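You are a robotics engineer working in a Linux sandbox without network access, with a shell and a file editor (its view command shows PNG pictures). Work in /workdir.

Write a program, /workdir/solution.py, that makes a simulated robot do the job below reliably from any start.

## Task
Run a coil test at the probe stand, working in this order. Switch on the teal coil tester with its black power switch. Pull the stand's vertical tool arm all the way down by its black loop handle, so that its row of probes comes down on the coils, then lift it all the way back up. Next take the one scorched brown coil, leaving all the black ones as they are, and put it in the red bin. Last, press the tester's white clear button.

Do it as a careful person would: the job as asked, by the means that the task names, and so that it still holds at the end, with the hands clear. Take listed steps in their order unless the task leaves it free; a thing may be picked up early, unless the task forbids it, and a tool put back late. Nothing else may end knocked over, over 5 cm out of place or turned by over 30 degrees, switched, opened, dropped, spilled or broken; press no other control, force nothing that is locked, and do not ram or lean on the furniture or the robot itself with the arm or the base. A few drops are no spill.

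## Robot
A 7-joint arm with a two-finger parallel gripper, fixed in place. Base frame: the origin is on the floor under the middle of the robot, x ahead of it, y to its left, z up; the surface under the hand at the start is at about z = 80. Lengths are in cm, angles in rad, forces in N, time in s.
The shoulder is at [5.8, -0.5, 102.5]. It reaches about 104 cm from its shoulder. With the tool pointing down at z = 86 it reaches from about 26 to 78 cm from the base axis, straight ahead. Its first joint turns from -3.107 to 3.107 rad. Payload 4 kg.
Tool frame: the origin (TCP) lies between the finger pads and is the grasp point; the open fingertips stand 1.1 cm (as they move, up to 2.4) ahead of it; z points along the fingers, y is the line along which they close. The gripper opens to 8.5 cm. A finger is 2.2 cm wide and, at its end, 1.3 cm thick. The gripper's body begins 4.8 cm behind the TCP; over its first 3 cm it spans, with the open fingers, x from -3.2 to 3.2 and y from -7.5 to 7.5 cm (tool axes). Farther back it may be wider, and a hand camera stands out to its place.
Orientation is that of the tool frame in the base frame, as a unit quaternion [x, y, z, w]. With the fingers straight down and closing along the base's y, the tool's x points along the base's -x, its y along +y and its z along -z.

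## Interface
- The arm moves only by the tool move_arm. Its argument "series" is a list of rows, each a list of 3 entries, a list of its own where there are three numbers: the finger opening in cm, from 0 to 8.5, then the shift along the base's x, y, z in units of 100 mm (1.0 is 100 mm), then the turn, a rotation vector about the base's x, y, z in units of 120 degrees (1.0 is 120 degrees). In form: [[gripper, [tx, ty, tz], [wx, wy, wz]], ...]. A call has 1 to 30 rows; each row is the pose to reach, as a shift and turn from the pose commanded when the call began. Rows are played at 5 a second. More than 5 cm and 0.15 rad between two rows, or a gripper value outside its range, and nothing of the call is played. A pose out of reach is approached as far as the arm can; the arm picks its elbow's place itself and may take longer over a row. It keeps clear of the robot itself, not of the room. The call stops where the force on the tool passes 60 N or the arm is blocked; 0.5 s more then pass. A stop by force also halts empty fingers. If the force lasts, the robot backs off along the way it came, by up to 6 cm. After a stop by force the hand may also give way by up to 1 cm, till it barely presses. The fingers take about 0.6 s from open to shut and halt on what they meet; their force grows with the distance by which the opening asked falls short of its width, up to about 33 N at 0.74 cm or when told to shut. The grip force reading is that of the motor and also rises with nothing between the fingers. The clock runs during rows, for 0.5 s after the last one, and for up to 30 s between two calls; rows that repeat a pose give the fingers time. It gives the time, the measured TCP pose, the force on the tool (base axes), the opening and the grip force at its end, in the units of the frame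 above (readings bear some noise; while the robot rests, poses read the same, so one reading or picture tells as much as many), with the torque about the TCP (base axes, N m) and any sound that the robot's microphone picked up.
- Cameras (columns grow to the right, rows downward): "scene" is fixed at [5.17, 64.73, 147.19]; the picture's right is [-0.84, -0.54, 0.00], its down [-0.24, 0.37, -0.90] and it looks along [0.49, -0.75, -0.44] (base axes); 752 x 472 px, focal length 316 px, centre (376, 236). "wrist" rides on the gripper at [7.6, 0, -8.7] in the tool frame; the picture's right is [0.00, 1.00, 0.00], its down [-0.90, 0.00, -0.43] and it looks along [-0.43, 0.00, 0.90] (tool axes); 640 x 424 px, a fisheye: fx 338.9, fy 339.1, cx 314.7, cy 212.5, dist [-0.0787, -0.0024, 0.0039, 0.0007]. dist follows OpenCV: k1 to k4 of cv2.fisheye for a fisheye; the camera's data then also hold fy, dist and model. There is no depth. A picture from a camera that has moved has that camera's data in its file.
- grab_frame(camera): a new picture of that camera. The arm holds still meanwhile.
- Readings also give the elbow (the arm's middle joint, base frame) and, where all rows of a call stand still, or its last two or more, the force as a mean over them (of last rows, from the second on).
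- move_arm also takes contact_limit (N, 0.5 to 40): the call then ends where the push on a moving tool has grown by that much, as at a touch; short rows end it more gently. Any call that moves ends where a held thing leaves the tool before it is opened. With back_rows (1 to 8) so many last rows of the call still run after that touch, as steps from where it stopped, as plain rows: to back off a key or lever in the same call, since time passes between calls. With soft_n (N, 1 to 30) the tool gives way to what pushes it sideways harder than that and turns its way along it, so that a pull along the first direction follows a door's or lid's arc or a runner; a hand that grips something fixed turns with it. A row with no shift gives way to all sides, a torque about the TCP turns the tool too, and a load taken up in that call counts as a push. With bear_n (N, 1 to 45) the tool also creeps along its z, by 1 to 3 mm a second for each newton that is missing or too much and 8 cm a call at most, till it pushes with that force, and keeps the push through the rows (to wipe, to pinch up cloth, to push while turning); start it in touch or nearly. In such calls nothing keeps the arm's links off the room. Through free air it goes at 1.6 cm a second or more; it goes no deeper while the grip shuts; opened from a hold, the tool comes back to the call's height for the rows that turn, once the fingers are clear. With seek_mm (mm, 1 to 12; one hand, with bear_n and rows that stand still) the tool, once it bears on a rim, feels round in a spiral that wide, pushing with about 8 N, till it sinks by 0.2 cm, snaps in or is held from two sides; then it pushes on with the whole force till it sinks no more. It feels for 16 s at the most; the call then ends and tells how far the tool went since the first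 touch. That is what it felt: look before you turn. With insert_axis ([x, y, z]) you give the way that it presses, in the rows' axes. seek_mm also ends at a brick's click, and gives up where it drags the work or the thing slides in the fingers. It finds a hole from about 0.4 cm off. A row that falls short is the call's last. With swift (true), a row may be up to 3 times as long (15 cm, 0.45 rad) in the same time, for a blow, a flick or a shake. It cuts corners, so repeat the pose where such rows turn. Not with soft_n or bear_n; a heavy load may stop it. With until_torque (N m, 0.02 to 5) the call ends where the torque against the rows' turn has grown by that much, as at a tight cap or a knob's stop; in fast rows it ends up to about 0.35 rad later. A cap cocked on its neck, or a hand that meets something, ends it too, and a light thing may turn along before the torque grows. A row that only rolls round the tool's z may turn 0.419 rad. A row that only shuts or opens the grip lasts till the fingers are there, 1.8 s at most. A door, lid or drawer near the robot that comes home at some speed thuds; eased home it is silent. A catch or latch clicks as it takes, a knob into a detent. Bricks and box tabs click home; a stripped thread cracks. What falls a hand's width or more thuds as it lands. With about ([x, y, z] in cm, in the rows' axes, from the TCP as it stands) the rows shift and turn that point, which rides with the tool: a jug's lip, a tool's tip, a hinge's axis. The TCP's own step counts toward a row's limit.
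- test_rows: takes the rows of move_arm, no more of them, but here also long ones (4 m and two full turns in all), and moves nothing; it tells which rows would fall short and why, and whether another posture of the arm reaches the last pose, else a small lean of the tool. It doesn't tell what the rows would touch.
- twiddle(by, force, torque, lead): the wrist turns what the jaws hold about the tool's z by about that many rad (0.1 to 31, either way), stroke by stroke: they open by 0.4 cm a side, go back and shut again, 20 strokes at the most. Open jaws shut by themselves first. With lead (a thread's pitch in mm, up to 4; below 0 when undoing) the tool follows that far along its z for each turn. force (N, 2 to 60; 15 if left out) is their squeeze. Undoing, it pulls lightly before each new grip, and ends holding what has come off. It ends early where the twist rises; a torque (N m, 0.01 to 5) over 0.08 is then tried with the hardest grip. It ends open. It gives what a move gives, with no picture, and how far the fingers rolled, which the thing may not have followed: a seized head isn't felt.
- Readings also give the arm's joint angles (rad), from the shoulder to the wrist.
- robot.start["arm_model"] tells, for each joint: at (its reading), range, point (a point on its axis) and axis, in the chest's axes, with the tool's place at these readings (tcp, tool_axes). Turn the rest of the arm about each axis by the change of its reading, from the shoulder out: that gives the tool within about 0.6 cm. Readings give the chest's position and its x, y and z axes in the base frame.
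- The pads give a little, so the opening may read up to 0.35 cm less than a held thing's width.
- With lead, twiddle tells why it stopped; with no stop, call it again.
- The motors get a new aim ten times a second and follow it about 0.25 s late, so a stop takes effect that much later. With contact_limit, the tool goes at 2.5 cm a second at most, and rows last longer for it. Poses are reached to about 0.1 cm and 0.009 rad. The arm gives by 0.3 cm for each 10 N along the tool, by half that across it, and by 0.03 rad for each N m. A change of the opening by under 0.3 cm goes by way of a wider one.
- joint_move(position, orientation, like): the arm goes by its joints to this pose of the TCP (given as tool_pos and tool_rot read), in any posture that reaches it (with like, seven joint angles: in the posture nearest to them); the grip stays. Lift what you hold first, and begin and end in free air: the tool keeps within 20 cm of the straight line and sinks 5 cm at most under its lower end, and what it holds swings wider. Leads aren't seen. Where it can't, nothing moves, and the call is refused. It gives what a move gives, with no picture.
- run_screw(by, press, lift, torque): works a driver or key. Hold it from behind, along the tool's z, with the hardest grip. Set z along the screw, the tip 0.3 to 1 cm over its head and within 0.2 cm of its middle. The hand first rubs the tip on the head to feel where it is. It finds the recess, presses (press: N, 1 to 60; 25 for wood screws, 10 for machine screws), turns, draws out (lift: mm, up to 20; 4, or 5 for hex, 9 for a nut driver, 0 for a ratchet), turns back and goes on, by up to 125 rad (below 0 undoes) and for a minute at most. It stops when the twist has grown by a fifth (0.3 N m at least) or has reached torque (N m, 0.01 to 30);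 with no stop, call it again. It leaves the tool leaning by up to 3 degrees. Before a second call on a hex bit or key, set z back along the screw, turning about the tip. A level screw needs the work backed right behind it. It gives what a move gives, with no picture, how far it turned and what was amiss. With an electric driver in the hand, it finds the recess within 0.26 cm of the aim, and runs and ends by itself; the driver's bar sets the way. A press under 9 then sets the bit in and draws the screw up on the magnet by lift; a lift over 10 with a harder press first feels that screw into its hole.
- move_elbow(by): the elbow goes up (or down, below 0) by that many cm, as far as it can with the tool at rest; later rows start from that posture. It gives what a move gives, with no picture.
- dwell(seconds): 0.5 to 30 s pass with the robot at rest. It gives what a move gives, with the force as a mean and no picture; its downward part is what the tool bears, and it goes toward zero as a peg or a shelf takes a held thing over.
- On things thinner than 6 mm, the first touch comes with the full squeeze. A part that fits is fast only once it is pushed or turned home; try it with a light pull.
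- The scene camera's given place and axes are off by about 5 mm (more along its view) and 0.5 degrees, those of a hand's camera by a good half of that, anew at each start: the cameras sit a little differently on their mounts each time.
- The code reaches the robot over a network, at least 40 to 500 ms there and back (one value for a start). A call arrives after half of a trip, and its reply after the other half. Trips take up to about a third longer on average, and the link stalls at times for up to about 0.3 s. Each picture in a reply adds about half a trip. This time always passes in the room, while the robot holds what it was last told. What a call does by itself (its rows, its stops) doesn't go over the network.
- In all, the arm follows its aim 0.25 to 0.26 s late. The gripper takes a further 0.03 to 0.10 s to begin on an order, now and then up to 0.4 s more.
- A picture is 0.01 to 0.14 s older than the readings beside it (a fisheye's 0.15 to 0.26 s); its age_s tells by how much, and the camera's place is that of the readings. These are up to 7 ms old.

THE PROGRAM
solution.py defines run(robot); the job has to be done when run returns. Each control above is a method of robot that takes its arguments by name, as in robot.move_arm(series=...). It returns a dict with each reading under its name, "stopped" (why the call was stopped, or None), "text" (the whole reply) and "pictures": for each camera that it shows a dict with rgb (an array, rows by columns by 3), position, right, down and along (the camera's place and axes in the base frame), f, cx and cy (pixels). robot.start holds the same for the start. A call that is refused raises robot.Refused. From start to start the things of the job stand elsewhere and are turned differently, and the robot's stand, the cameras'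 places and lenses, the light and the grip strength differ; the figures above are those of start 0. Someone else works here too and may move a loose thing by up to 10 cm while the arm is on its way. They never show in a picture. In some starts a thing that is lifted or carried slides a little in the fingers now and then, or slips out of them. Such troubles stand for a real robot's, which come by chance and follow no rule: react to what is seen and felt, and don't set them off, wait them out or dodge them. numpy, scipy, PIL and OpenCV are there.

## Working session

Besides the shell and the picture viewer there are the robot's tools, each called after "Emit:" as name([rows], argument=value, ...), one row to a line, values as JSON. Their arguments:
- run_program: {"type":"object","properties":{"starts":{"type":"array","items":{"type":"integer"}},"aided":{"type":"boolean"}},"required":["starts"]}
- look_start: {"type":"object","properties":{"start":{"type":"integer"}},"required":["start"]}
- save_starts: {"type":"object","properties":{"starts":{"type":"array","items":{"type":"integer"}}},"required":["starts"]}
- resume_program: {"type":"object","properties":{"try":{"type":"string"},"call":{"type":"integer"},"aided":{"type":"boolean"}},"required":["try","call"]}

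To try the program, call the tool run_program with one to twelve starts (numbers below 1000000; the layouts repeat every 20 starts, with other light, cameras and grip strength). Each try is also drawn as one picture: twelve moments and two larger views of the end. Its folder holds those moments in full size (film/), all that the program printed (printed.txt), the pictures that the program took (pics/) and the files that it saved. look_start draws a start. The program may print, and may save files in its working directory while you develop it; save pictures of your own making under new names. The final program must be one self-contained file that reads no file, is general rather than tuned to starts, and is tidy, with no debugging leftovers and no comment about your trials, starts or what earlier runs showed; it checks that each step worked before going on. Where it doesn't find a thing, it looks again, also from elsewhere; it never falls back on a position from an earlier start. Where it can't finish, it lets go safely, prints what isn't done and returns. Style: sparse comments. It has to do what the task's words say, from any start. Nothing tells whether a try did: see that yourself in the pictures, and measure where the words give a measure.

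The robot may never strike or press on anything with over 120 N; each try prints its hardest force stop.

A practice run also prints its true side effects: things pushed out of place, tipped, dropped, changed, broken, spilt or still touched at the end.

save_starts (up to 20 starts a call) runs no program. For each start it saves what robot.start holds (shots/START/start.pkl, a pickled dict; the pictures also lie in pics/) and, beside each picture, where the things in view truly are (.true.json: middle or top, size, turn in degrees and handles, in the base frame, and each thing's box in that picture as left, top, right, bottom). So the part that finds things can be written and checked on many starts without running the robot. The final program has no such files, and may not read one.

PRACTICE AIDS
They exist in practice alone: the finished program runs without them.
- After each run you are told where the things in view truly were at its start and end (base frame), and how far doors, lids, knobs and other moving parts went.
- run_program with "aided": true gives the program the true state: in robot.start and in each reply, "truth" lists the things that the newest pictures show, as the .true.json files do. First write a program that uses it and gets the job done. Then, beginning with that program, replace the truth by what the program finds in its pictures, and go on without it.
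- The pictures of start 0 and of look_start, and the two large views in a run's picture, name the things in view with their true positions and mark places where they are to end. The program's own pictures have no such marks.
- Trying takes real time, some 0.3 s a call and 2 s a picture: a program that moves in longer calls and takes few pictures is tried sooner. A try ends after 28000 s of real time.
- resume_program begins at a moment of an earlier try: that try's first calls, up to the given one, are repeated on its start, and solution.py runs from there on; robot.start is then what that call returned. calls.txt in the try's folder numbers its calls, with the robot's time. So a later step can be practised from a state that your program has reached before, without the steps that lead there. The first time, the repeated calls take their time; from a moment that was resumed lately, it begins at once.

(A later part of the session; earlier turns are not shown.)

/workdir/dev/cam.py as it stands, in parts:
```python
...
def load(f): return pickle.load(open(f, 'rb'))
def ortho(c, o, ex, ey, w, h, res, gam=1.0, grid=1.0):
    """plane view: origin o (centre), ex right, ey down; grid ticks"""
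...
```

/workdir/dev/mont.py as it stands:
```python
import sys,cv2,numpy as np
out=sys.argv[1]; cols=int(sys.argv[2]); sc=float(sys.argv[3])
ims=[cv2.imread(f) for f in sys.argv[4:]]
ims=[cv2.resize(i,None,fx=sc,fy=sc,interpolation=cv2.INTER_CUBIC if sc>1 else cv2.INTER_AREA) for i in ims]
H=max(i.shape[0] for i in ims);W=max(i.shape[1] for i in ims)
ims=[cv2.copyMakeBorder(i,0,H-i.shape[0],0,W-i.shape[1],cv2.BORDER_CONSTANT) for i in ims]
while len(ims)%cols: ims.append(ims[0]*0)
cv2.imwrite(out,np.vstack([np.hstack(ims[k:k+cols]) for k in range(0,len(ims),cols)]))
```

View /workdir/v/a.png

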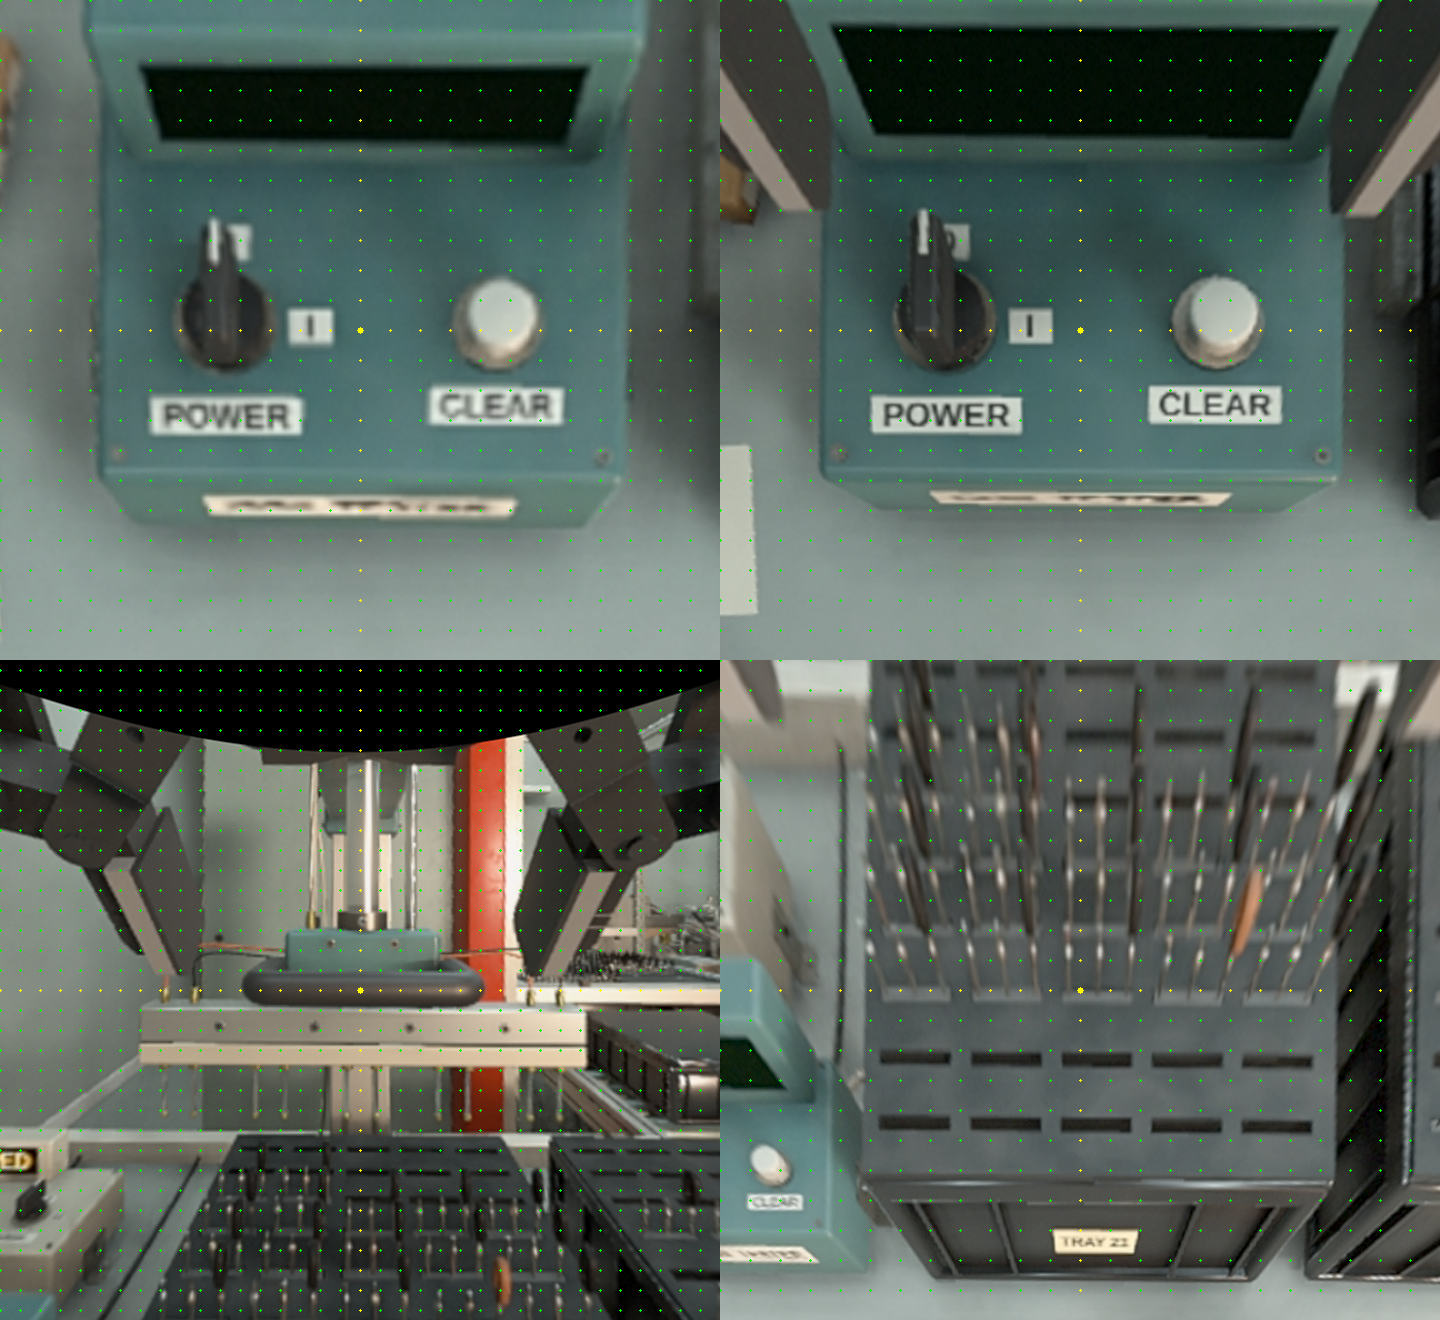

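```bash
cd /workdir; cat > dev/lib.py <<'EOF'
import numpy as np, cv2, pickle
from scipy.spatial.transform import Rotation as Rot

DOWN = np.diag([-1.0, 1.0, -1.0])
def rz(a): return Rot.from_euler('z', a, degrees=True).as_matrix()
def ori(yaw, pitch=0.0, roll=0.0):
    return rz(yaw) @ Rot.from_euler('y', -pitch, degrees=True).as_matrix() @ DOWN @ rz(roll)

class Arm:
    def __init__(s, robot):
        s.r = robot; s.grip = 8.5; s.truth = {}
        s.take(robot.start); s.cp = s.p.copy(); s.cR = s.R.copy(); s.ang = np.zeros(3)
    def take(s, rep):
        if 'tool_pos' in rep:
            s.last = rep
            s.p = np.array(rep['tool_pos'], float); s.R = Rot.from_quat(rep['tool_rot']).as_matrix()
        for t in rep.get('truth') or []:
            if t['name'] == 'coil part' and t['name'] in s.truth and abs(t.get('tilt', 0)) < 5: continue
            s.truth[t['name']] = t
        return rep
    def go(s, p=None, ang=None, grip=None, step=4.0, turn=8.0, hold=0, **kw):
        p = s.cp.copy() if p is None else np.array(p, float); ang = s.ang.copy() if ang is None else np.array(ang, float)
        if grip is not None: s.grip = grip
        n = max(1, int(np.ceil(max(np.linalg.norm(p - s.cp) / step, np.abs(ang - s.ang).sum() / turn))))
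        way = [(s.cp + (p - s.cp) * k / n, s.ang + (ang - s.ang) * k / n) for k in range(1, n + 1)]
        way += [way[-1]] * hold
        while way:
            part, way = way[:20], way[20:]
            rows = [[float(s.grip), ((q - s.cp) / 10).tolist(), (Rot.from_matrix(ori(*a) @ s.cR.T).as_rotvec() / (2 * np.pi / 3)).tolist()] for q, a in part]
            rep = s.take(s.r.move_arm(series=rows, **kw))
            if rep['stopped']:
                s.cp = s.p.copy(); s.cR = s.R.copy(); break
            s.cp, s.ang = part[-1]; s.cR = ori(*s.ang)
        print('%.1f go' % rep['t'], np.round(p, 1), ang, 'err', np.round(s.p - p, 2), 'rerr %.3f' % Rot.from_matrix(ori(*ang) @ s.R.T).magnitude(), 'F', rep['contact_force'], 'T', rep['torque'], 'w', rep['grip_width'], rep['finger_force'], 'q', rep['joint angles'], rep['stopped'], [l for l in rep['text'].split('\n') if not l.startswith(('t:','tool_','contact_f','torque','grip_w','finger_f','joint','elbow','chest'))])
        return rep
    def snap(s, name, cam='wrist'):
        rep = s.take(s.r.grab_frame(camera=cam)); pic = rep['pictures'][cam]
        pickle.dump(dict(pic, p=s.p, R=s.R, truth=dict(s.truth)), open(f'{name}_{cam}.pkl', 'wb'))
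        cv2.imwrite(f'{name}_{cam}.png', pic['rgb'][..., ::-1])
        return pic
EOF
cat > dev/e2.py <<'EOF'
def run(robot):
    a = Arm(robot)
    T = dict(a.truth)
    sw = np.array(T['tester power switch']['centre']); bt = np.array(T['tester clear button']['handles'][0]); h = np.array(T['vertical tool arm']['handles'][0]); c = np.array(T['coil part']['centre'])
    binc = np.array(T['reject bin']['centre'])
    d = sw - bt; Y = round(np.degrees(np.arctan2(d[1], d[0])) - 90); M = rz(Y)
    def at(o, *d): return o + M @ np.array(d, float)
    k = np.array([sw[0], sw[1], 86.5])
    a.go(at(k, -12, -4.5, 30), (Y, 0, -90)); a.snap('t0')
    a.go(at(k, -4, -4.5, 14), (Y, 0, -180)); a.snap('t1')
    a.go(at(k, 0, 0, 9), grip=3.5); a.snap('t2')
    a.go(at(k, 0, 0, 3.6), contact_limit=8); a.snap('t3')
    a.go(grip=0, hold=2); a.snap('t4'); a.snap('t4', 'scene')
    for r in (-165, -150, -135, -120, -105, -90):
        a.go(ang=(Y, 0, r), turn=5, until_torque=0.8)
    a.snap('t5')
    a.go(grip=3.5, hold=2); a.go(at(k, 0, 0, 14)); a.snap('t6')
    a.go(at(k, -14, -5, 30), grip=8.5)
    a.go(at(h, -13, 0, 5), (Y, 60, -90)); a.snap('h1')
    z = ori(Y, 60, -90)[:, 2]
    a.go(h - 7 * z, grip=5); a.snap('h2')
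    a.go(h - 0.3 * z, contact_limit=8); a.snap('h3')
    a.go(grip=0, hold=2); a.snap('h4'); a.snap('h4', 'scene')
    p0 = a.cp.copy()
    for dz in (2, 5, 8, 10, 11, 11.5, 12, 12.5):
        rep = a.go(p0 - [0, 0, dz], step=0.8, contact_limit=25); print(a.truth['vertical tool arm']['now'])
        if rep['stopped']: break
    a.snap('h5'); a.snap('h5', 'scene'); print(a.truth['vertical tool arm']['now'])
    for dz in (10, 6, 2, 0.5, 0, -0.5, -1):
        rep = a.go(p0 - [0, 0, dz], step=0.8, contact_limit=25)
        if rep['stopped']: break
    a.go(grip=5, hold=2); a.go(a.cp - 10 * z); a.snap('h6'); print(a.truth['vertical tool arm']['now'])
    ring = at(c, -0.3, -2.05, 1.8)
    a.go(at(ring, -18, 0, 16), (Y, 45, -45), grip=8.5); a.snap('c0')
    a.go(at(ring, -12, 0, 10), (Y, 50, 0)); a.snap('c1')
    z = ori(Y, 50, 0)[:, 2]
    g = at(ring, 0.55, 0, 0.35) - 2.4 * z
    a.go(g - 5 * z, grip=2.6); a.snap('c2')
    a.go(g, contact_limit=4); a.snap('c3')
    a.go(grip=0, hold=2); a.snap('c4'); a.snap('c4', 'scene')
    a.go(at(g, -0.3, 0, 1.2), step=0.5); a.go(at(g, -0.6, 0, 2.8), step=0.5); a.snap('c5')
    a.go(at(g, -10, 0, 4), step=2); a.go(at(g, -20, 0, 8)); a.snap('c6')
    az = np.degrees(np.arctan2(binc[1], binc[0]))
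    a.go([binc[0], binc[1], 108], (az, 0, -90)); a.snap('b1'); a.snap('b1', 'scene')
    binc = np.array(a.truth['reject bin']['centre'])
    off = ori(az, 0, -90) @ np.array([1.5, 2.0, 0])
    a.go([binc[0] - off[0], binc[1] - off[1], 94]); a.snap('b2')
    a.go([binc[0] - off[0], binc[1] - off[1], 87.5], contact_limit=3); a.snap('b3')
    a.go(grip=3, hold=2); a.go(a.cp + [0, 0, 15], grip=8.5); a.snap('b4')
    a.go(at(bt, -10, 0, 22), (Y, 0, -150))
    a.go(at(bt, 0, 0, 6), grip=0); a.snap('p1')
    a.go(at(bt, 0, 0, 3)); 
    for dz in (2.4, 2.2, 2.0, 1.8, 1.6):
        rep = a.go(at(bt, 0, 0, dz), contact_limit=10)
        if rep['stopped']: break
    a.snap('p2')
    a.go(at(bt, -4, 0, 15)); a.snap('p3')
EOF
cat dev/lib.py dev/e2.py > solution.py
```

```text
(no output)
```

Emit:
run_program(starts=[4], aided=true)

```text
start 4: the program ran to its end; ended at 106 s after 90 calls; force stops 0; side effects: none; picture: runs/003_start4/film.png
truly, at the start (base frame, cm): tester power switch middle [58.5, -42.2, 88.1], turned to 0.0 degrees (shut 0.0, open 90.0); vertical tool arm middle [38.9, -71.2, 119.8], slid to 0.0 (shut 0.0, open 11.4); coil part middle [33.9, -76.2, 94.2], turned -135.0 degrees; reject bin middle [22.0, -33.6, 82.5], turned -111.0 degrees; tester clear button middle [52.1, -48.6, 87.1], slid to -0.0 (shut 0.0, open 0.4)
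truly, at the end (base frame, cm): tester power switch middle [58.5, -42.2, 88.1], turned to 89.9 degrees (shut 0.0, open 90.0); vertical tool arm middle [38.9, -71.2, 119.8], slid to 0.0 (shut 0.0, open 11.4); coil part middle [23.2, -33.2, 81.1], turned -58.0 degrees; reject bin middle [22.0, -33.6, 82.5], turned -111.0 degrees; tester clear button middle [52.1, -48.6, 87.1], slid to -0.0 (shut 0.0, open 0.4); coil part middle [47.2, -63.6, 94.1], turned -135.0 degrees; coil part middle [50.3, -66.7, 94.1], turned -135.0 degrees; coil part middle [42.9, -68.0, 94.1], turned -135.0 degrees; coil part middle [53.4, -69.9, 94.1], turned -134.0 degrees; coil part middle [46.0, -71.0, 94.1], turned -135.0 degrees; coil part middle [38.6, -72.2, 94.1], turned -135.0 degrees; rubber stamp middle [73.9, -42.1, 83.9], turned -55.0 degrees; coil part middle [41.7, -75.4, 94.1], turned -135.0 degrees; infeed speed switch middle [76.0, -59.7, 88.6], turned to 0.0 degrees (shut 0.0, open 90.0); tray card middle [65.8, -26.2, 80.0], turned -132.0 degrees; test tray middle [43.1, -77.1, 86.0], turned -135.0 degrees
truly, parts that move: tester power switch turns from 0 (shut) to 90 (open) degrees: 0 at the start, 0 to 89.9 on the way, 89.9 at the end; vertical tool arm slides from 0 (shut) to 114 (open) mm: 0 at the start, 0 to 114 on the way, 0 at the end; tester clear button slides from 0 (shut) to 4 (open) mm: -0 at the start, -0 to 4 on the way, -0 at the end; first test probe slides from 0 (shut) to 6 (open) mm: -0 at the start, -0 to -0 on the way, -0 at the end; second test probe slides from 0 (shut) to 6 (open) mm: -0 at the start, -0 to -0 on the way, -0 at the end; third test probe slides from 0 (shut) to 6 (open) mm: -0 at the start, -0 to -0 on the way, -0 at the end;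 fourth test probe slides from 0 (shut) to 6 (open) mm: -0 at the start, -0 to 3.9 on the way, -0 at the end; fifth test probe slides from 0 (shut) to 6 (open) mm: -0 at the start, -0 to 3.8 on the way, -0 at the end
1.8 go [ 24.4 -34.5  87.5] [-56.78474851   0.         -90.        ] err [-0.11 -0.05  0.09] rerr 0.003 F [0.5, -0.4, -0.7] T [0.02, -0.01, -0.01] w 0.61 30.4 q [-0.85, 0.422, 0.321, 1.958, -0.187, 0.789, -1.286] None []
93.4 go [ 24.4 -34.5  87.5] [-56.78474851   0.         -90.        ] err [-0.1  -0.05  0.1 ] rerr 0.003 F [0.7, -0.4, 0.0] T [-0.01, -0.03, -0.02] w 2.99 0.0 q [-0.85, 0.422, 0.321, 1.958, -0.187, 0.789, -1.286] None ['mean force: [-0.16, 0.12, 0.01]']
94.8 go [ 24.4 -34.5 102.5] [-56.78474851   0.         -90.        ] err [-0.02 -0.19  0.18] rerr 0.006 F [0.6, -0.1, 0.1] T [0.02, 0.03, 0.01] w 8.53 0.1 q [-0.784, 0.222, 0.382, 1.681, -0.089, 1.25, -1.379] None []
97.4 go [ 45.  -41.5 109.6] [ -45.    0. -150.] err [-0.05 -0.13  0.  ] rerr 0.007 F [-0.3, 0.4, -0.4] T [-0.02, 0.03, 0.02] w 8.53 0.0 q [-0.789, 0.668, 0.084, 0.74, -0.051, 1.737, -0.457] None []
99.1 go [ 52.1 -48.6  93.6] [ -45.    0. -150.] err [-0.15 -0.22  0.05] rerr 0.005 F [0.3, 1.0, 1.7] T [0.01, -0.02, 0.02] w 0.02 25.1 q [-0.792, 1.004, 0.094, 0.581, -0.077, 1.555, -0.463] None []
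100.1 go [ 52.1 -48.6  90.6] [ -45.    0. -150.] err [-0.07 -0.17  0.11] rerr 0.007 F [0.2, -0.1, 0.6] T [0.0, 0.01, 0.04] w 0.02 24.7 q [-0.789, 1.007, 0.093, 0.667, -0.077, 1.463, -0.459] None []
101.0 go [ 52.1 -48.6  90. ] [ -45.    0. -150.] err [-0.17 -0.15 -0.01] rerr 0.006 F [-0.7, 0.4, -0.2] T [0.01, 0.02, -0.01] w 0.02 20.8 q [-0.789, 1.009, 0.093, 0.686, -0.077, 1.445, -0.457] None []
101.8 go [ 52.1 -48.6  89.8] [ -45.    0. -150.] err [-0.14 -0.14  0.03] rerr 0.007 F [-2.4, -1.4, 2.0] T [-0.03, 0.02, 0.01] w 0.02 20.9 q [-0.787, 1.012, 0.094, 0.686, -0.077, 1.442, -0.459] None []
102.8 go [ 52.1 -48.6  89.6] [ -45.    0. -150.] err [-0.11 -0.12  0.08] rerr 0.006 F [0.1, -0.4, 3.1] T [0.01, 0.04, 0.03] w 0.02 20.9 q [-0.787, 1.012, 0.093, 0.689, -0.077, 1.438, -0.457] None ['heard: click']
103.6 go [ 52.1 -48.6  89.4] [ -45.    0. -150.] err [-0.11 -0.11  0.2 ] rerr 0.007 F [-2.3, -1.1, 3.7] T [-0.02, 0.01, 0.02] w 0.02 21.0 q [-0.787, 1.014, 0.094, 0.689, -0.077, 1.436, -0.459] None []
104.4 go [ 52.1 -48.6  89.2] [ -45.    0. -150.] err [-0.11 -0.11  0.39] rerr 0.007 F [-3.3, 0.0, 5.7] T [0.01, 0.1, -0.03] w 0.02 21.1 q [-0.785, 1.012, 0.094, 0.693, -0.077, 1.435, -0.459] None []
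106.2 go [ 49.3 -45.8 102.6] [ -45.    0. -150.] err [-0.1  -0.11 -0.05] rerr 0.007 F [0.3, -0.7, 0.4] T [-0.01, -0.02, -0.02] w 0.02 25.4 q [-0.787, 0.848, 0.101, 0.621, -0.075, 1.67, -0.459] None []
```

```bash
cd /workdir; head -n 56 runs/003_start4/printed.txt | cut -c1-260 | sed 's/  */ /g'; cd runs/003_start4; python3 ../../dev/mont.py ../../v/a.png 4 0.7 {t0,t1,t2,t4,t6,h1,h2,h4,h5,h6,c0,c1,c2,c3,c4,c5,c6,b1,b2,b3,b4,p1,p2,p3}_wrist.png
```

```text
4.0 go [ 46.8 -36.9 116.5] [-45. 0. -90.] err [-0.05 -0.01 -0.01] rerr 0.004 F [-0.5, -1.3, 0.2] T [-0.02, 0.01, -0.01] w 8.51 0.1 q [-0.606, 0.668, 0.466, 0.538, -0.312, 1.972, -1.499] None []
7.3 go [ 52.5 -42.6 100.5] [ -45. 0. -180.] err [ 0. -0.12 0.01] rerr 0.002 F [0.5, -0.1, -0.1] T [-0.01, 0.01, 0.02] w 8.51 0.1 q [-0.688, 0.852, 0.182, 0.681, -0.134, 1.618, 0.017] None []
8.5 go [ 58.5 -42.2 95.5] [ -45. 0. -180.] err [ 0.08 -0.02 -0.03] rerr 0.004 F [0.0, -0.2, -0.3] T [-0.01, 0.04, -0.04] w 3.52 0.0 q [-0.641, 1.03, 0.18, 0.468, -0.152, 1.651, -0.066] None []
11.5 go [ 58.5 -42.2 90.1] [ -45. 0. -180.] err [-0.05 0.09 -0.17] rerr 0.000 F [0.9, -0.8, -0.5] T [-0.03, -0.03, -0.01] w 3.52 0.0 q [-0.628, 1.025, 0.175, 0.658, -0.15, 1.466, -0.051] None []
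13.2 go [ 58.5 -42.2 90.1] [ -45. 0. -180.] err [-0.08 0.06 -0.14] rerr 0.002 F [-0.3, 0.0, 0.9] T [0.07, 0.05, 0.01] w 0.99 30.6 q [-0.628, 1.025, 0.175, 0.658, -0.15, 1.466, -0.051] None ['mean force: [-0.25, -0.22, 0.26]']
14.8 go [ 58.5 -42.2 90.1] [ -45. 0. -165.] err [-0.06 0.07 -0.14] rerr 0.003 F [-1.3, 2.4, -1.7] T [-0.03, -0.02, 0.0] w 0.99 30.9 q [-0.618, 1.028, 0.216, 0.653, -0.187, 1.475, -0.297] None []
16.1 go [ 58.5 -42.2 90.1] [ -45. 0. -150.] err [-0.03 0.07 -0.14] rerr 0.005 F [-3.3, 2.7, -0.8] T [0.04, -0.16, 0.01] w 0.99 31.2 q [-0.607, 1.033, 0.258, 0.646, -0.223, 1.484, -0.543] None []
17.3 go [ 58.5 -42.2 90.1] [ -45. 0. -135.] err [-0.01 0.08 -0.14] rerr 0.006 F [1.9, 0.1, -2.0] T [0.2, -0.11, 0.01] w 0.99 31.0 q [-0.595, 1.033, 0.3, 0.649, -0.262, 1.485, -0.796] None []
18.5 go [ 58.5 -42.2 90.1] [ -45. 0. -120.] err [ 0. 0.07 -0.14] rerr 0.008 F [0.9, 3.7, -1.9] T [-0.05, -0.19, 0.05] w 0.99 31.3 q [-0.585, 1.033, 0.34, 0.654, -0.297, 1.485, -1.037] None []
19.7 go [ 58.5 -42.2 90.1] [ -45. 0. -105.] err [ 0.03 0.06 -0.13] rerr 0.007 F [-1.3, 3.2, -2.5] T [-0.09, -0.09, 0.0] w 0.99 31.0 q [-0.574, 1.04, 0.382, 0.644, -0.333, 1.497, -1.295] None []
20.9 go [ 58.5 -42.2 90.1] [-45. 0. -90.] err [ 0.05 0.04 -0.13] rerr 0.008 F [-0.1, 3.8, -1.1] T [-0.03, 0.12, -0.02] w 0.99 31.1 q [-0.564, 1.044, 0.422, 0.646, -0.368, 1.503, -1.539] None ['heard: click']
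22.5 go [ 58.5 -42.2 90.1] [-45. 0. -90.] err [-0.27 0.02 -0.02] rerr 0.006 F [-5.6, 5.6, -0.4] T [-0.1, -0.08, -0.04] w 3.31 0.2 q [-0.56, 1.033, 0.426, 0.667, -0.367, 1.491, -1.541] None ['mean force: [-4.76, 4.75, -0.25]']
24.0 go [ 58.5 -42.2 100.5] [-45. 0. -90.] err [ 0.01 -0.23 0.2 ] rerr 0.002 F [-0.4, 0.0, -0.9] T [0.02, 0.02, -0.03] w 3.46 0.0 q [-0.672, 1.138, 0.407, 0.045, -0.4, 1.96, -1.667] None []
26.3 go [ 45.1 -35.8 116.5] [-45. 0. -90.] err [-0.07 -0.15 -0.11] rerr 0.004 F [-1.8, -0.4, -1.5] T [0.0, -0.04, 0.0] w 8.56 0.1 q [-0.576, 0.593, 0.475, 0.684, -0.278, 1.906, -1.471] None []
28.7 go [ 24.6 -56.9 121. ] [-45. 60. -90.] err [ 0.18 -0.09 0.04] rerr 0.003 F [-0.3, 0.3, 0.3] T [0.04, -0.05, 0.02] w 8.56 0.1 q [-1.367, 0.176, 0.255, 1.634, -1.112, 0.829, -0.171] None []
30.2 go [ 29.5 -61.8 119.5] [-45. 60. -90.] err [-0. 0.13 0.01] rerr 0.004 F [-0.3, -0.3, -0.1] T [-0.02, -0.01, 0.04] w 5.02 0.0 q [-1.295, 0.3, 0.234, 1.52, -1.122, 0.747, -0.225] None []
33.8 go [ 33.6 -65.9 116.2] [-45. 60. -90.] err [ 0. -0.06 -0.07] rerr 0.004 F [0.3, -0.9, -0.5] T [0.0, 0.0, -0.01] w 5.02 0.1 q [-1.255, 0.435, 0.209, 1.433, -1.171, 0.668, -0.211] None []
35.6 go [ 33.6 -65.9 116.2] [-45. 60. -90.] err [-0.04 -0.06 0.02] rerr 0.003 F [0.0, 0.2, 0.4] T [-0.38, 0.02, 0.01] w 1.75 30.4 q [-1.255, 0.433, 0.208, 1.433, -1.171, 0.667, -0.206] None ['mean force: [0.33, -0.44, 0.26]']
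37.3 go [ 33.6 -65.9 114.2] [-45. 60. -90.] err [-0.05 -0.05 0.63] rerr 0.008 F [1.2, -3.5, 6.5] T [-0.32, 0.0, 0.18] w 1.75 30.9 q [-1.272, 0.443, 0.182, 1.471, -1.23, 0.639, -0.127] None []
1.41
39.1 go [ 33.6 -65.9 111.2] [-45. 60. -90.] err [-0.04 -0.03 0.68] rerr 0.009 F [2.5, -2.2, 6.9] T [-0.13, 0.01, 0.16] w 1.75 30.8 q [-1.3, 0.468, 0.138, 1.531, -1.335, 0.595, 0.012] None []
4.32
41.0 go [ 33.6 -65.9 108.2] [-45. 60. -90.] err [-0.04 -0.06 0.89] rerr 0.011 F [1.7, -3.2, 7.2] T [-0.34, 0.05, -0.03] w 1.75 30.8 q [-1.349, 0.497, 0.063, 1.58, -1.431, 0.548, 0.148] None []
7.14
42.4 go [ 33.6 -65.9 106.2] [-45. 60. -90.] err [-0.03 -0.07 0.88] rerr 0.012 F [1.2, -1.1, 7.0] T [-0.33, -0.01, -0.01] w 1.75 30.9 q [-1.365, 0.522, 0.038, 1.611, -1.517, 0.532, 0.255] None []
9.13
43.4 go [ 33.6 -65.9 105.2] [-45. 60. -90.] err [-0.01 -0.06 0.76] rerr 0.012 F [1.3, -1.7, 7.1] T [-0.32, -0.06, -0.03] w 1.75 31.0 q [-1.372, 0.536, 0.03, 1.627, -1.564, 0.527, 0.314] None []
10.25
44.2 go [ 33.6 -65.9 104.6] [-45. 60. -90.] err [-0.02 -0.05 0.73] rerr 0.010 F [0.5, -0.8, 6.0] T [-0.05, -0.04, 0.03] w 1.75 30.9 q [-1.374, 0.543, 0.026, 1.634, -1.585, 0.527, 0.34] None []
10.78
45.0 go [ 33.6 -65.9 104.2] [-45. 60. -90.] err [-0.05 -0.06 0.93] rerr 0.009 F [0.8, -1.1, 9.3] T [-0.23, 0.08, 0.02] w 1.75 30.2 q [-1.375, 0.548, 0.024, 1.637, -1.6, 0.525, 0.358] None ['heard: thud']
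11.11
45.8 go [ 33.6 -65.9 103.6] [-45. 60. -90.] err [-0.03 -0.06 1.11] rerr 0.012 F [0.3, -0.5, 11.3] T [-0.05, 0.03, 0.1] w 1.75 30.9 q [-1.377, 0.553, 0.021, 1.642, -1.62, 0.525, 0.38] None []
11.4
11.4
47.9 go [ 33.6 -65.9 106.2] [-45. 60. -90.] err [-0.01 -0.07 -0.12] rerr 0.005 F [0.0, 0.8, -0.9] T [-0.19, 0.07, -0.16] w 1.75 30.9 q [-1.36, 0.534, 0.045, 1.611, -1.511, 0.534, 0.253] None []
50.1 go [ 33.6 -65.9 110.2] [-45. 60. -90.] err [-0.01 -0.06 -0.2 ] rerr 0.006 F [1.1, -1.9, 0.4] T [0.08, 0.23, 0.07] w 1.75 31.1 q [-1.326, 0.487, 0.098, 1.55, -1.353, 0.574, 0.052] None []
53.1 go [ 33.6 -65.9 114.2] [-45. 60. -90.] err [ 0. -0.04 -0.02] rerr 0.006 F [-1.0, 1.0, -0.9] T [0.12, 0.17, 0.23] w 1.75 31.2 q [-1.286, 0.449, 0.159, 1.471, -1.211, 0.632, -0.138] None []
54.4 go [ 33.6 -65.9 115.6] [-45. 60. -90.] err [-0.01 -0.06 0.05] rerr 0.006 F [-1.6, 3.2, -2.0] T [-0.08, 0.14, -0.18] w 1.75 30.4 q [-1.272, 0.436, 0.182, 1.438, -1.164, 0.656, -0.202] None []
55.2 go [ 33.6 -65.9 116.2] [-45. 60. -90.] err [-0.01 -0.06 0.03] rerr 0.006 F [-0.4, 1.0, -0.8] T [-0.27, 0.06, -0.1] w 1.75 30.9 q [-1.269, 0.433, 0.187, 1.429, -1.154, 0.663, -0.218] None []
56.0 go [ 33.6 -65.9 116.6] [-45. 60. -90.] err [-0.01 -0.06 -0.47] rerr 0.006 F [-1.3, 2.4, -7.4] T [-0.22, 0.08, 0.13] w 1.75 30.6 q [-1.267, 0.433, 0.188, 1.428, -1.15, 0.665, -0.222] None []
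56.9 go [ 33.6 -65.9 117.2] [-45. 60. -90.] err [-0.01 -0.07 -0.97] rerr 0.010 F [-2.6, 3.0, -12.8] T [-0.31, 0.05, 0.03] w 1.75 30.9 q [-1.264, 0.435, 0.194, 1.422, -1.14, 0.668, -0.236] None []
60.0 go [ 33.6 -65.9 117.2] [-45. 60. -90.] err [-0.04 -0.04 -1.14] rerr 0.004 F [0.4, 0.0, -0.2] T [-0.01, 0.04, -0.04] w 5.01 0.1 q [-1.276, 0.436, 0.182, 1.435, -1.169, 0.661, -0.204] None ['mean force: [-0.37, 0.3, -0.48]']
62.0 go [ 27.5 -59.8 122.2] [-45. 60. -90.] err [-0.01 -0.22 0.08] rerr 0.004 F [0.2, 0.0, -0.1] T [0.01, -0.02, 0.02] w 5.01 0.1 q [-1.33, 0.244, 0.243, 1.511, -1.072, 0.813, -0.272] None []
0.0
65.2 go [ 19.5 -64.7 112. ] [-45. 45. -45.] err [-0.02 0.16 0.15] rerr 0.004 F [0.0, 0.5, -0.2] T [-0.03, -0.01, 0.0] w 8.52 0.0 q [-1.353, 0.464, 0.426, 1.333, -0.949, 1.033, -1.084] None []
67.4 go [ 23.8 -69. 106. ] [-45. 50. 0.] err [-0.02 0.01 0.05] rerr 0.006 F [-0.1, -0.4, 1.2] T [0.01, 0.02, 0.0] w 8.52 0.1 q [-1.302, 0.6, 0.435, 1.382, -1.208, 0.897, -1.663] None []
68.8 go [ 28.6 -73.8 101.1] [-45. 50. 0.] err [-0.03 -0.02 -0.02] rerr 0.007 F [1.2, 0.6, 0.6] T [0.01, 0.01, -0.01] w 2.64 0.0 q [-1.265, 0.764, 0.405, 1.243, -1.258, 0.824, -1.695] None []
71.8 go [ 31.3 -76.5 97.9] [-45. 50. 0.] err [-0.01 -0.13 0.03] rerr 0.006 F [-0.9, -0.1, -0.2] T [-0.02, 0.01, 0.0] w 2.64 0.0 q [-1.248, 0.869, 0.396, 1.134, -1.274, 0.791, -1.731] None []
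74.3 go [ 31.3 -76.5 97.9] [-45. 50. 0.] err [ 0. -0.11 0.03] rerr 0.005 F [1.6, 1.6, 0.6] T [0.04, -0.04, -0.04] w 0.69 30.7 q [-1.25, 0.869, 0.396, 1.134, -1.274, 0.792, -1.731] None ['mean force: [0.48, 0.43, -0.05]']
76.6 go [ 31.1 -76.3 99.1] [-45. 50. 0.] err [0.11 0.02 0.03] rerr 0.004 F [0.6, -0.2, 0.4] T [0.02, 0.03, -0.02] w 0.69 30.1 q [-1.243, 0.848, 0.405, 1.14, -1.258, 0.801, -1.751] None []
78.8 go [ 30.9 -76.1 100.7] [-45. 50. 0.] err [-0.06 -0.03 0.04] rerr 0.005 F [-0.8, 0.6, -0.2] T [0.0, 0.01, -0.02] w 0.61 30.5 q [-1.244, 0.829, 0.419, 1.126, -1.234, 0.829, -1.784] None []
80.6 go [ 24.3 -69.5 101.9] [-45. 50. 0.] err [-0.01 -0.01 0.12] rerr 0.005 F [-0.2, -0.2, 0.0] T [-0.02, 0.01, -0.02] w 0.61 30.9 q [-1.321, 0.649, 0.386, 1.429, -1.283, 0.834, -1.555] None []
82.0 go [ 17.2 -62.4 105.9] [-45. 50. 0.] err [-0.15 -0.05 0.17] rerr 0.002 F [-0.2, 0.0, -0.8] T [0.02, 0.0, 0.0] w 0.61 30.4 q [-1.408, 0.461, 0.426, 1.616, -1.223, 0.934, -1.471] None []
86.6 go [ 22. -33.6 108. ] [-56.78474851 0. -90. ] err [-0.01 -0.08 -0.11] rerr 0.004 F [0.2, 0.6, -0.2] T [-0.05, 0.0, -0.02] w 0.61 29.4 q [-0.799, 0.152, 0.396, 1.595, -0.059, 1.412, -1.363] None []
88.4 go [ 24.4 -34.5 94. ] [-56.78474851 0. -90. ] err [-0.13 -0.16 0.15] rerr 0.003 F [-0.3, -0.6, 0.9] T [-0.01, -0.04, -0.01] w 0.61 29.8 q [-0.829, 0.316, 0.34, 1.855, -0.127, 0.991, -1.34] None []
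```

View /workdir/v/a.png

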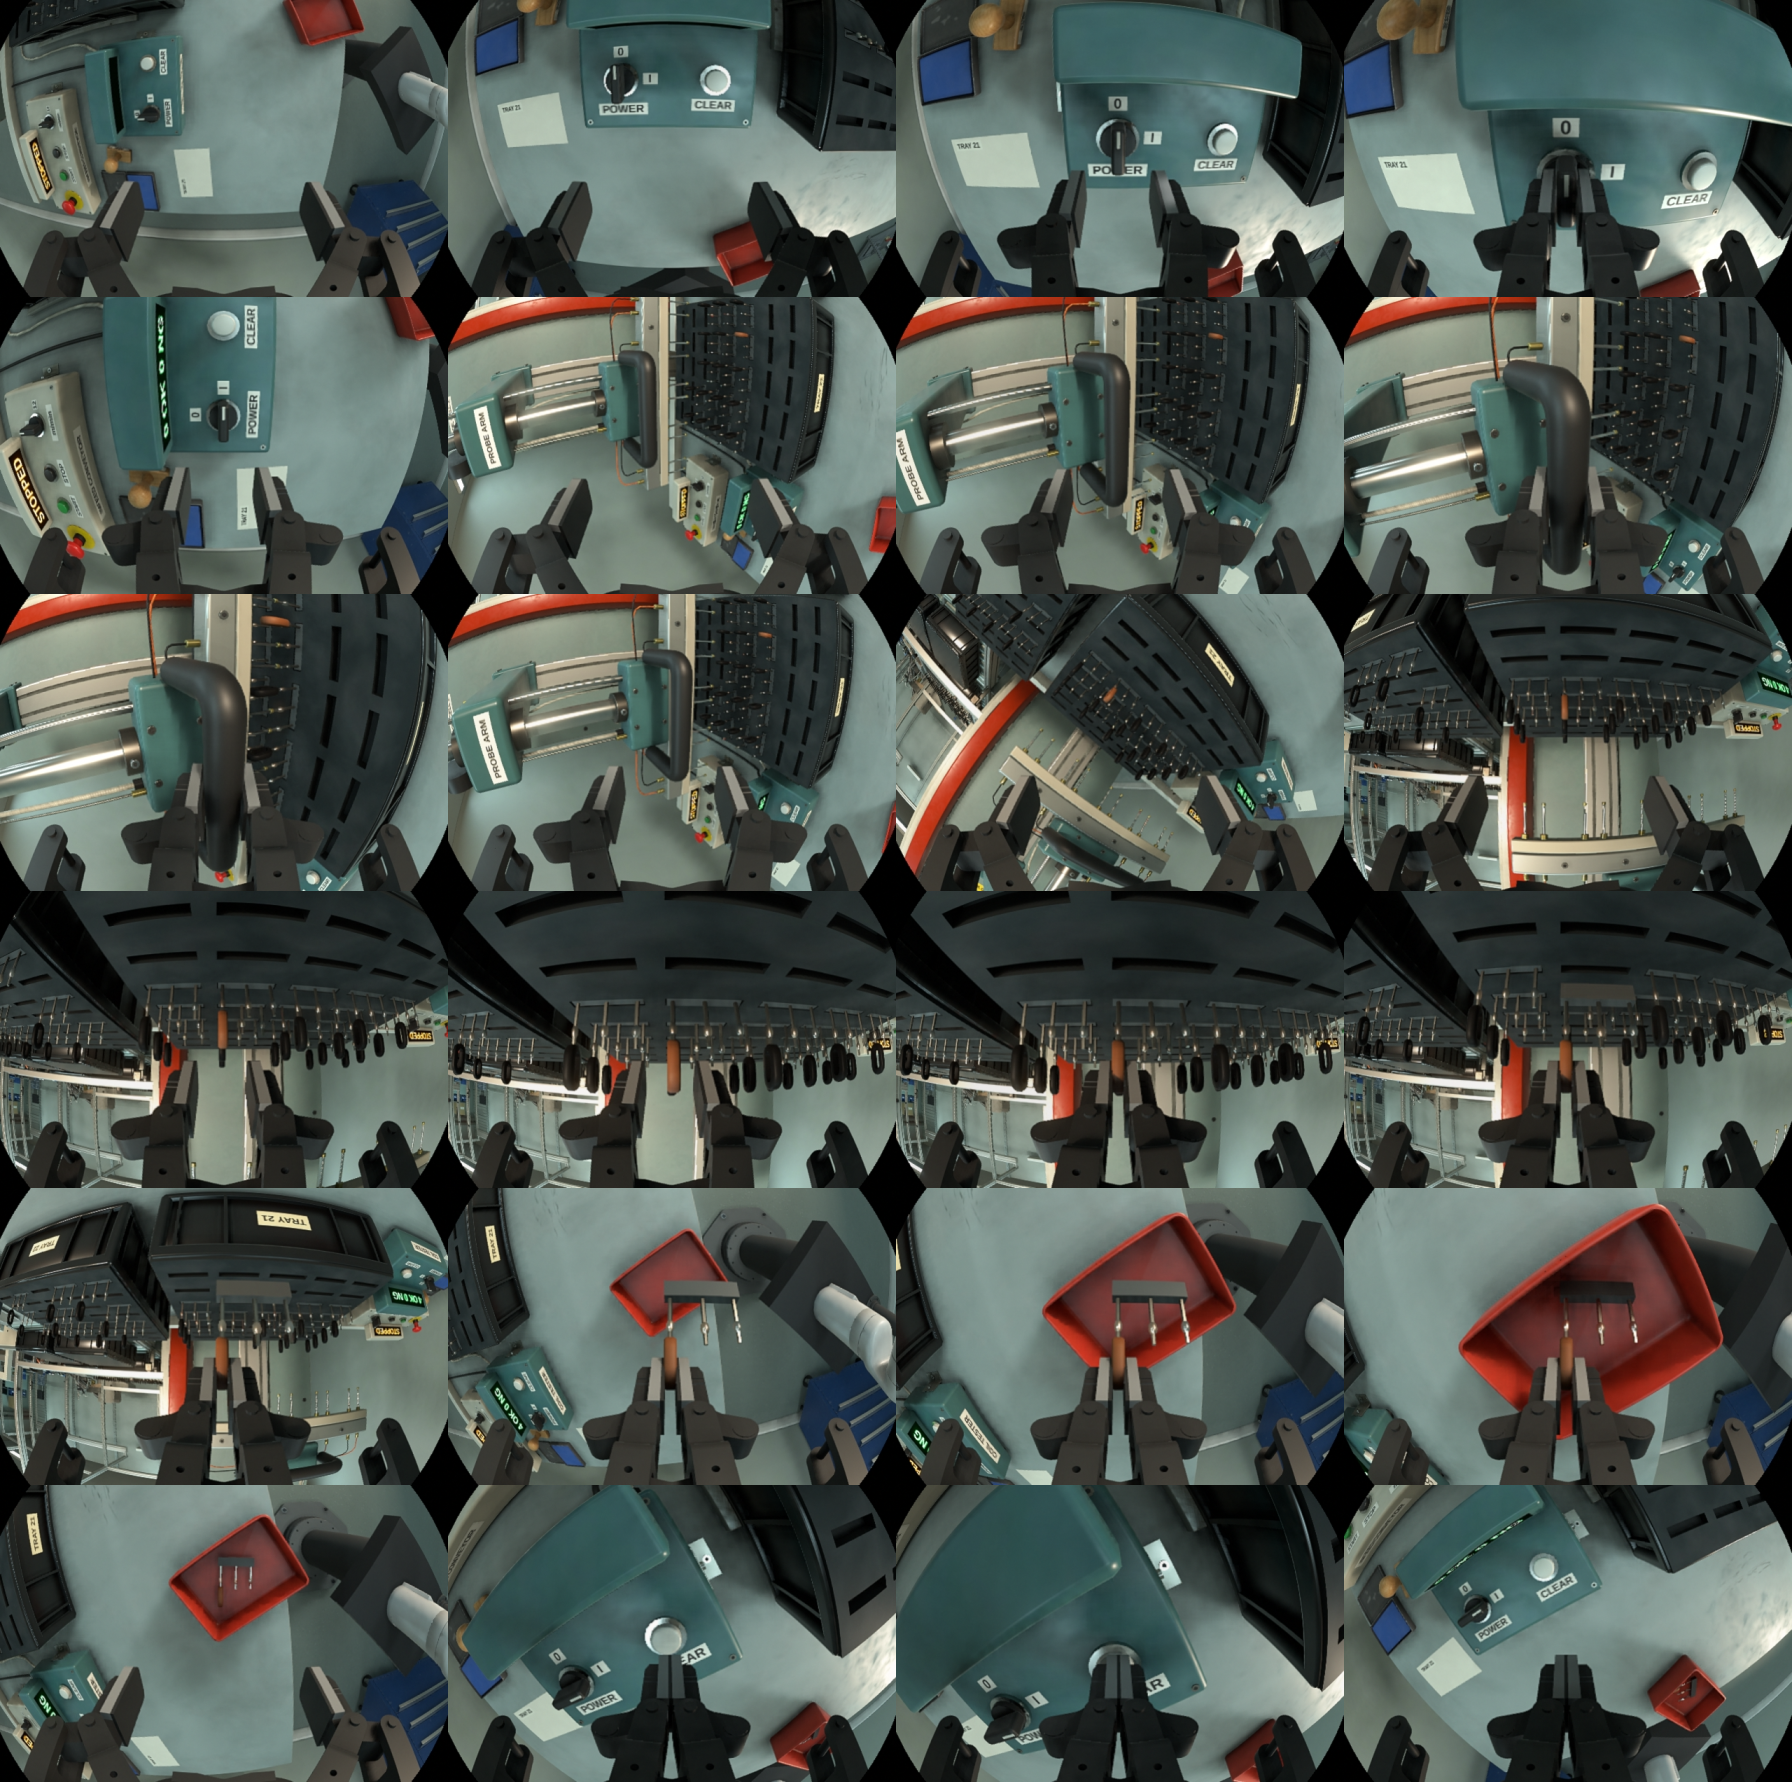

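```bash
cd /workdir; cat > /tmp/t.py <<'EOF'
import sys; sys.path.insert(0,'dev')
from cam import *
import json
ims=[]
for i in range(20):
    s=pickle.load(open(f'shots/{i}/start.pkl','rb'))
    d={}
    for c in ('scene','wrist'):
        for t in json.load(open(f'shots/{i}/pics/000_{c}.true.json'))['things']: d[t['name']]=t
    a=np.array(d['tester power switch']['centre']);b=np.array(d['tester clear button']['centre'])
    o=(a+b)/2;o[2]=86.5; v=a-b;v[2]=0;v/=np.linalg.norm(v);u=np.array([v[1],-v[0],0])
    ims.append(np.hstack([ortho(s['pictures'][c],o+2*u,-v,-u,30,28,6,1,0) for c in ('wrist','scene')]))
cv2.imwrite('v/a.png',np.vstack([np.hstack(ims[k:k+4]) for k in range(0,20,4)]))
EOF
python3 /tmp/t.py
```

```text
(no output)
```

View /workdir/v/a.png

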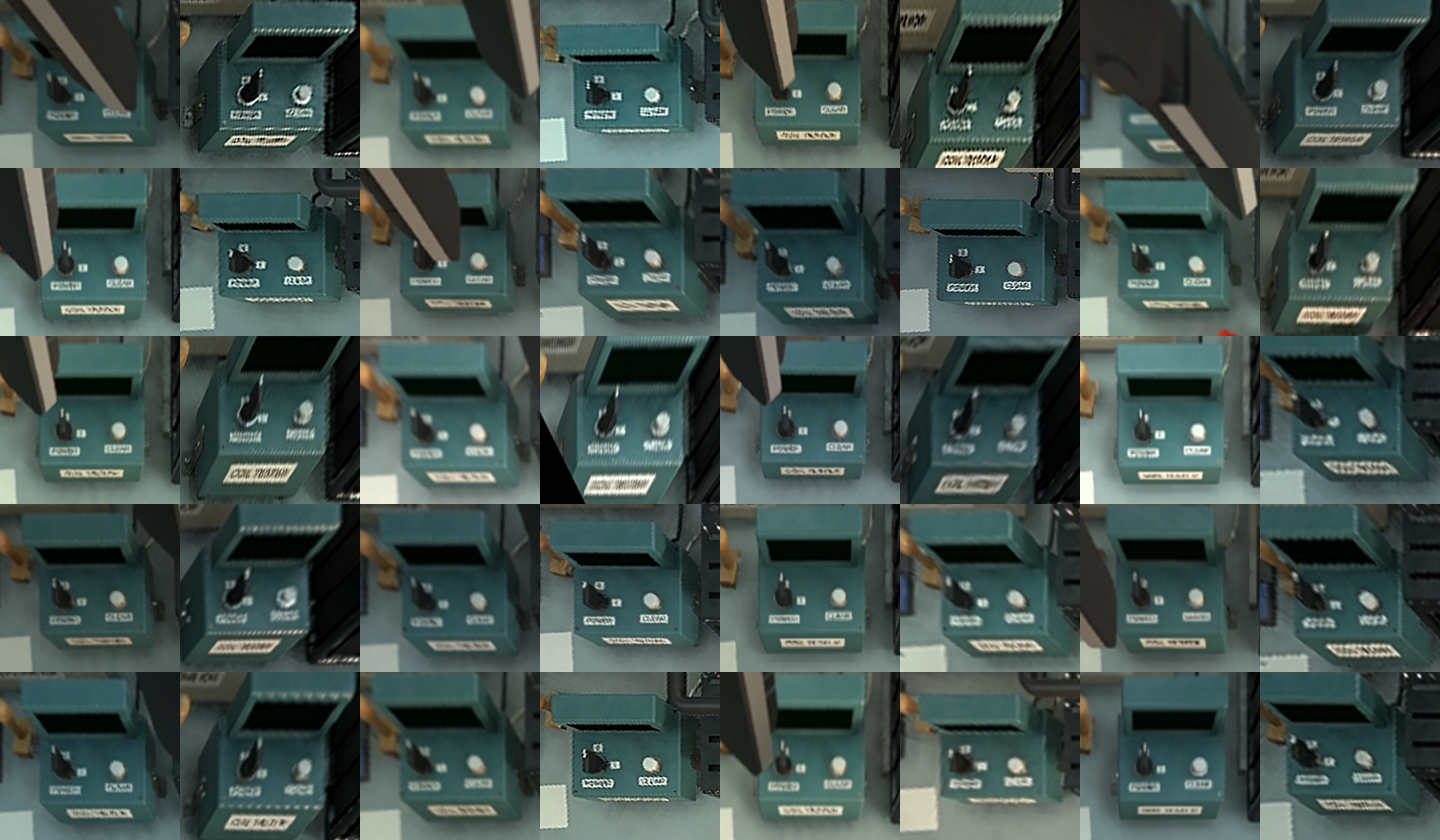

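```bash
cd /workdir; cat > dev/p1.py <<'EOF'
import cv2
import numpy as np
from scipy.optimize import least_squares, minimize
from scipy.spatial.transform import Rotation as Rot

BENCH_Z = 80.0
UP = np.array([0.0, 0.0, 1.0])
PANEL_HEIGHT = 6.5
KNOB = np.array([0.0, 4.5, 0.0])
BUTTON = np.array([0.0, -4.5, 1.1])
LABELS = [(-3.0, 4.5, 1.2, 5.0), (-2.7, -4.5, 1.2, 4.4), (0.0, 1.7, 1.15, 1.4), (2.8, 4.5, 1.15, 1.4)]

def unit(v):
    return v / (np.linalg.norm(v, axis=-1, keepdims=True) + 1e-12)

def rot_z(deg):
    return Rot.from_euler("z", deg, degrees=True).as_matrix()

class Frame:
    def __init__(self, origin, yaw):
        self.origin, self.yaw, self.axes = np.array(origin, float), float(yaw), rot_z(yaw)
    def out(self, local):
        return self.origin + np.asarray(local, float) @ self.axes.T
    def into(self, point):
        return (np.asarray(point, float) - self.origin) @ self.axes

class View:
    def __init__(self, picture, mount=None):
        self.data = picture
        self.rgb = np.asarray(picture["rgb"])[..., :3].astype(np.float32)
        self.focal = np.array([picture["f"], picture.get("fy", picture["f"])], float)
        self.centre = np.array([picture["cx"], picture["cy"]], float)
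        self.dist = picture["dist"] if picture.get("model") == "fisheye" else None
        self.set_mount(np.zeros(6) if mount is None else mount)
    def set_mount(self, mount):
        axes = np.array([self.data[k] for k in ("right", "down", "along")], float)
        self.position = np.array(self.data["position"], float) + mount[:3] @ axes
        self.axes = Rot.from_rotvec(mount[3:]).as_matrix() @ axes
    def bend(self, angle):
        return 1 + sum(k * angle ** (2 * i + 2) for i, k in enumerate(self.dist))
    def project(self, points):
        q = (np.asarray(points, float) - self.position) @ self.axes.T
        r = np.hypot(q[..., 0], q[..., 1]) + 1e-9
        angle = np.minimum(np.arctan2(r, q[..., 2]), 1.5)
        reach = np.tan(angle) if self.dist is None else angle * self.bend(angle)
        return self.centre + self.focal * q[..., :2] * (reach / r)[..., None]
    def rays(self, pixels):
        xy = (np.asarray(pixels, float) - self.centre) / self.focal
        r = np.linalg.norm(xy, axis=-1) + 1e-9
        angle = np.arctan(r)
        if self.dist is not None:
            for _ in range(12):
                angle = r / self.bend(angle)
        return np.concatenate([xy * (np.sin(angle) / r)[..., None], np.cos(angle)[..., None]], -1) @ self.axes
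    def on_level(self, pixels, z):
        d = self.rays(pixels)
        return self.position + d * ((z - self.position[2]) / np.minimum(d[..., 2], -1e-3))[..., None]
    def sample(self, points, image=None):
        uv = self.project(points).astype(np.float32)
        return cv2.remap(self.rgb if image is None else image, uv[..., 0], uv[..., 1], cv2.INTER_LINEAR)

def grid(half_x, half_y, step):
    xs, ys = (step * np.arange(-round(h / step), round(h / step) + 1) for h in (half_x, half_y))
    return np.stack(np.meshgrid(xs, ys, [0.0], indexing="ij"), -1)[:, :, 0]

def panel_pattern(points):
    x, y = points[..., 0], points[..., 1]
    shade = np.zeros(x.shape, np.float32)
    for cx, cy, sx, sy in LABELS:
        shade[(abs(x - cx) < sx / 2) & (abs(y - cy) < sy / 2)] = 0.7
    shade[np.hypot(x - BUTTON[0], y - BUTTON[1]) < 1.4] = 1.0
    shade[np.hypot(x - KNOB[0], y - KNOB[1]) < 1.6] = -0.8
    return shade

def find_tester(view):
    step = 1 / 3
    plane = grid(110, 110, step) + [0, 0, BENCH_Z + PANEL_HEIGHT]
    top = cv2.GaussianBlur(view.sample(plane), (0, 0), 0.7)
    red, green, blue = np.moveaxis(top + 4, -1, 0)
    teal = (green > 1.25 * red) & (blue > 1.2 * red) & (blue < 1.35 * green) & (green > 25)
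    share = cv2.blur(teal.astype(np.float32), (27, 27))
    shade = np.log(top.mean(-1) + 10)
    patch = grid(9, 9, step)
    half = patch.shape[0] // 2
    best = (0.0, None)
    for yaw in range(-180, 180, 4):
        local = patch @ rot_z(yaw)
        inside = ((abs(local[..., 0]) < 4.4) & (abs(local[..., 1]) < 8.0)).astype(np.float32)
        pattern = cv2.GaussianBlur(panel_pattern(local), (0, 0), 1.0)
        pattern = (pattern - pattern[inside > 0].mean()) * inside
        mean = cv2.filter2D(shade, -1, inside / inside.sum())
        spread = np.maximum(cv2.filter2D(shade * shade, -1, inside) - mean * mean * inside.sum(), 0.005 * inside.sum())
        score = cv2.filter2D(shade, -1, pattern / np.linalg.norm(pattern)) / np.sqrt(spread) * np.minimum(share / 0.45, 1)
        at = np.unravel_index(score.argmax(), score.shape)
        if score[at] > best[0]:
            best = (float(score[at]), Frame(plane[at], yaw))
    return best
EOF
cat > /tmp/t.py <<'EOF'
import sys; sys.path.insert(0,'dev')
from p1 import *
import json,pickle,time
for i in range(20):
    s=pickle.load(open(f'shots/{i}/start.pkl','rb'))
    d={}
    for c in ('scene','wrist'):
        for t in json.load(open(f'shots/{i}/pics/000_{c}.true.json'))['things']: d[t['name']]=t
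    a=np.array(d['tester power switch']['centre']);b=np.array(d['tester clear button']['centre'])
    o=(a+b)/2;o[2]=86.5; v=a-b; yaw=np.degrees(np.arctan2(v[1],v[0]))-90
    out=[]
    for c in ('wrist','scene'):
        t=time.time(); sc,f=find_tester(View(s['pictures'][c])); out.append('%s %.2f err %s %.0f t%.1f'%(c,sc,np.round(f.origin-o,1),f.yaw-yaw,time.time()-t))
    print(i,*out)
EOF
python3 /tmp/t.py
```

```text
Still running in the background as job /tmp/bash_jobs.1000/073f7eb1dc18 (pid 1177).
```

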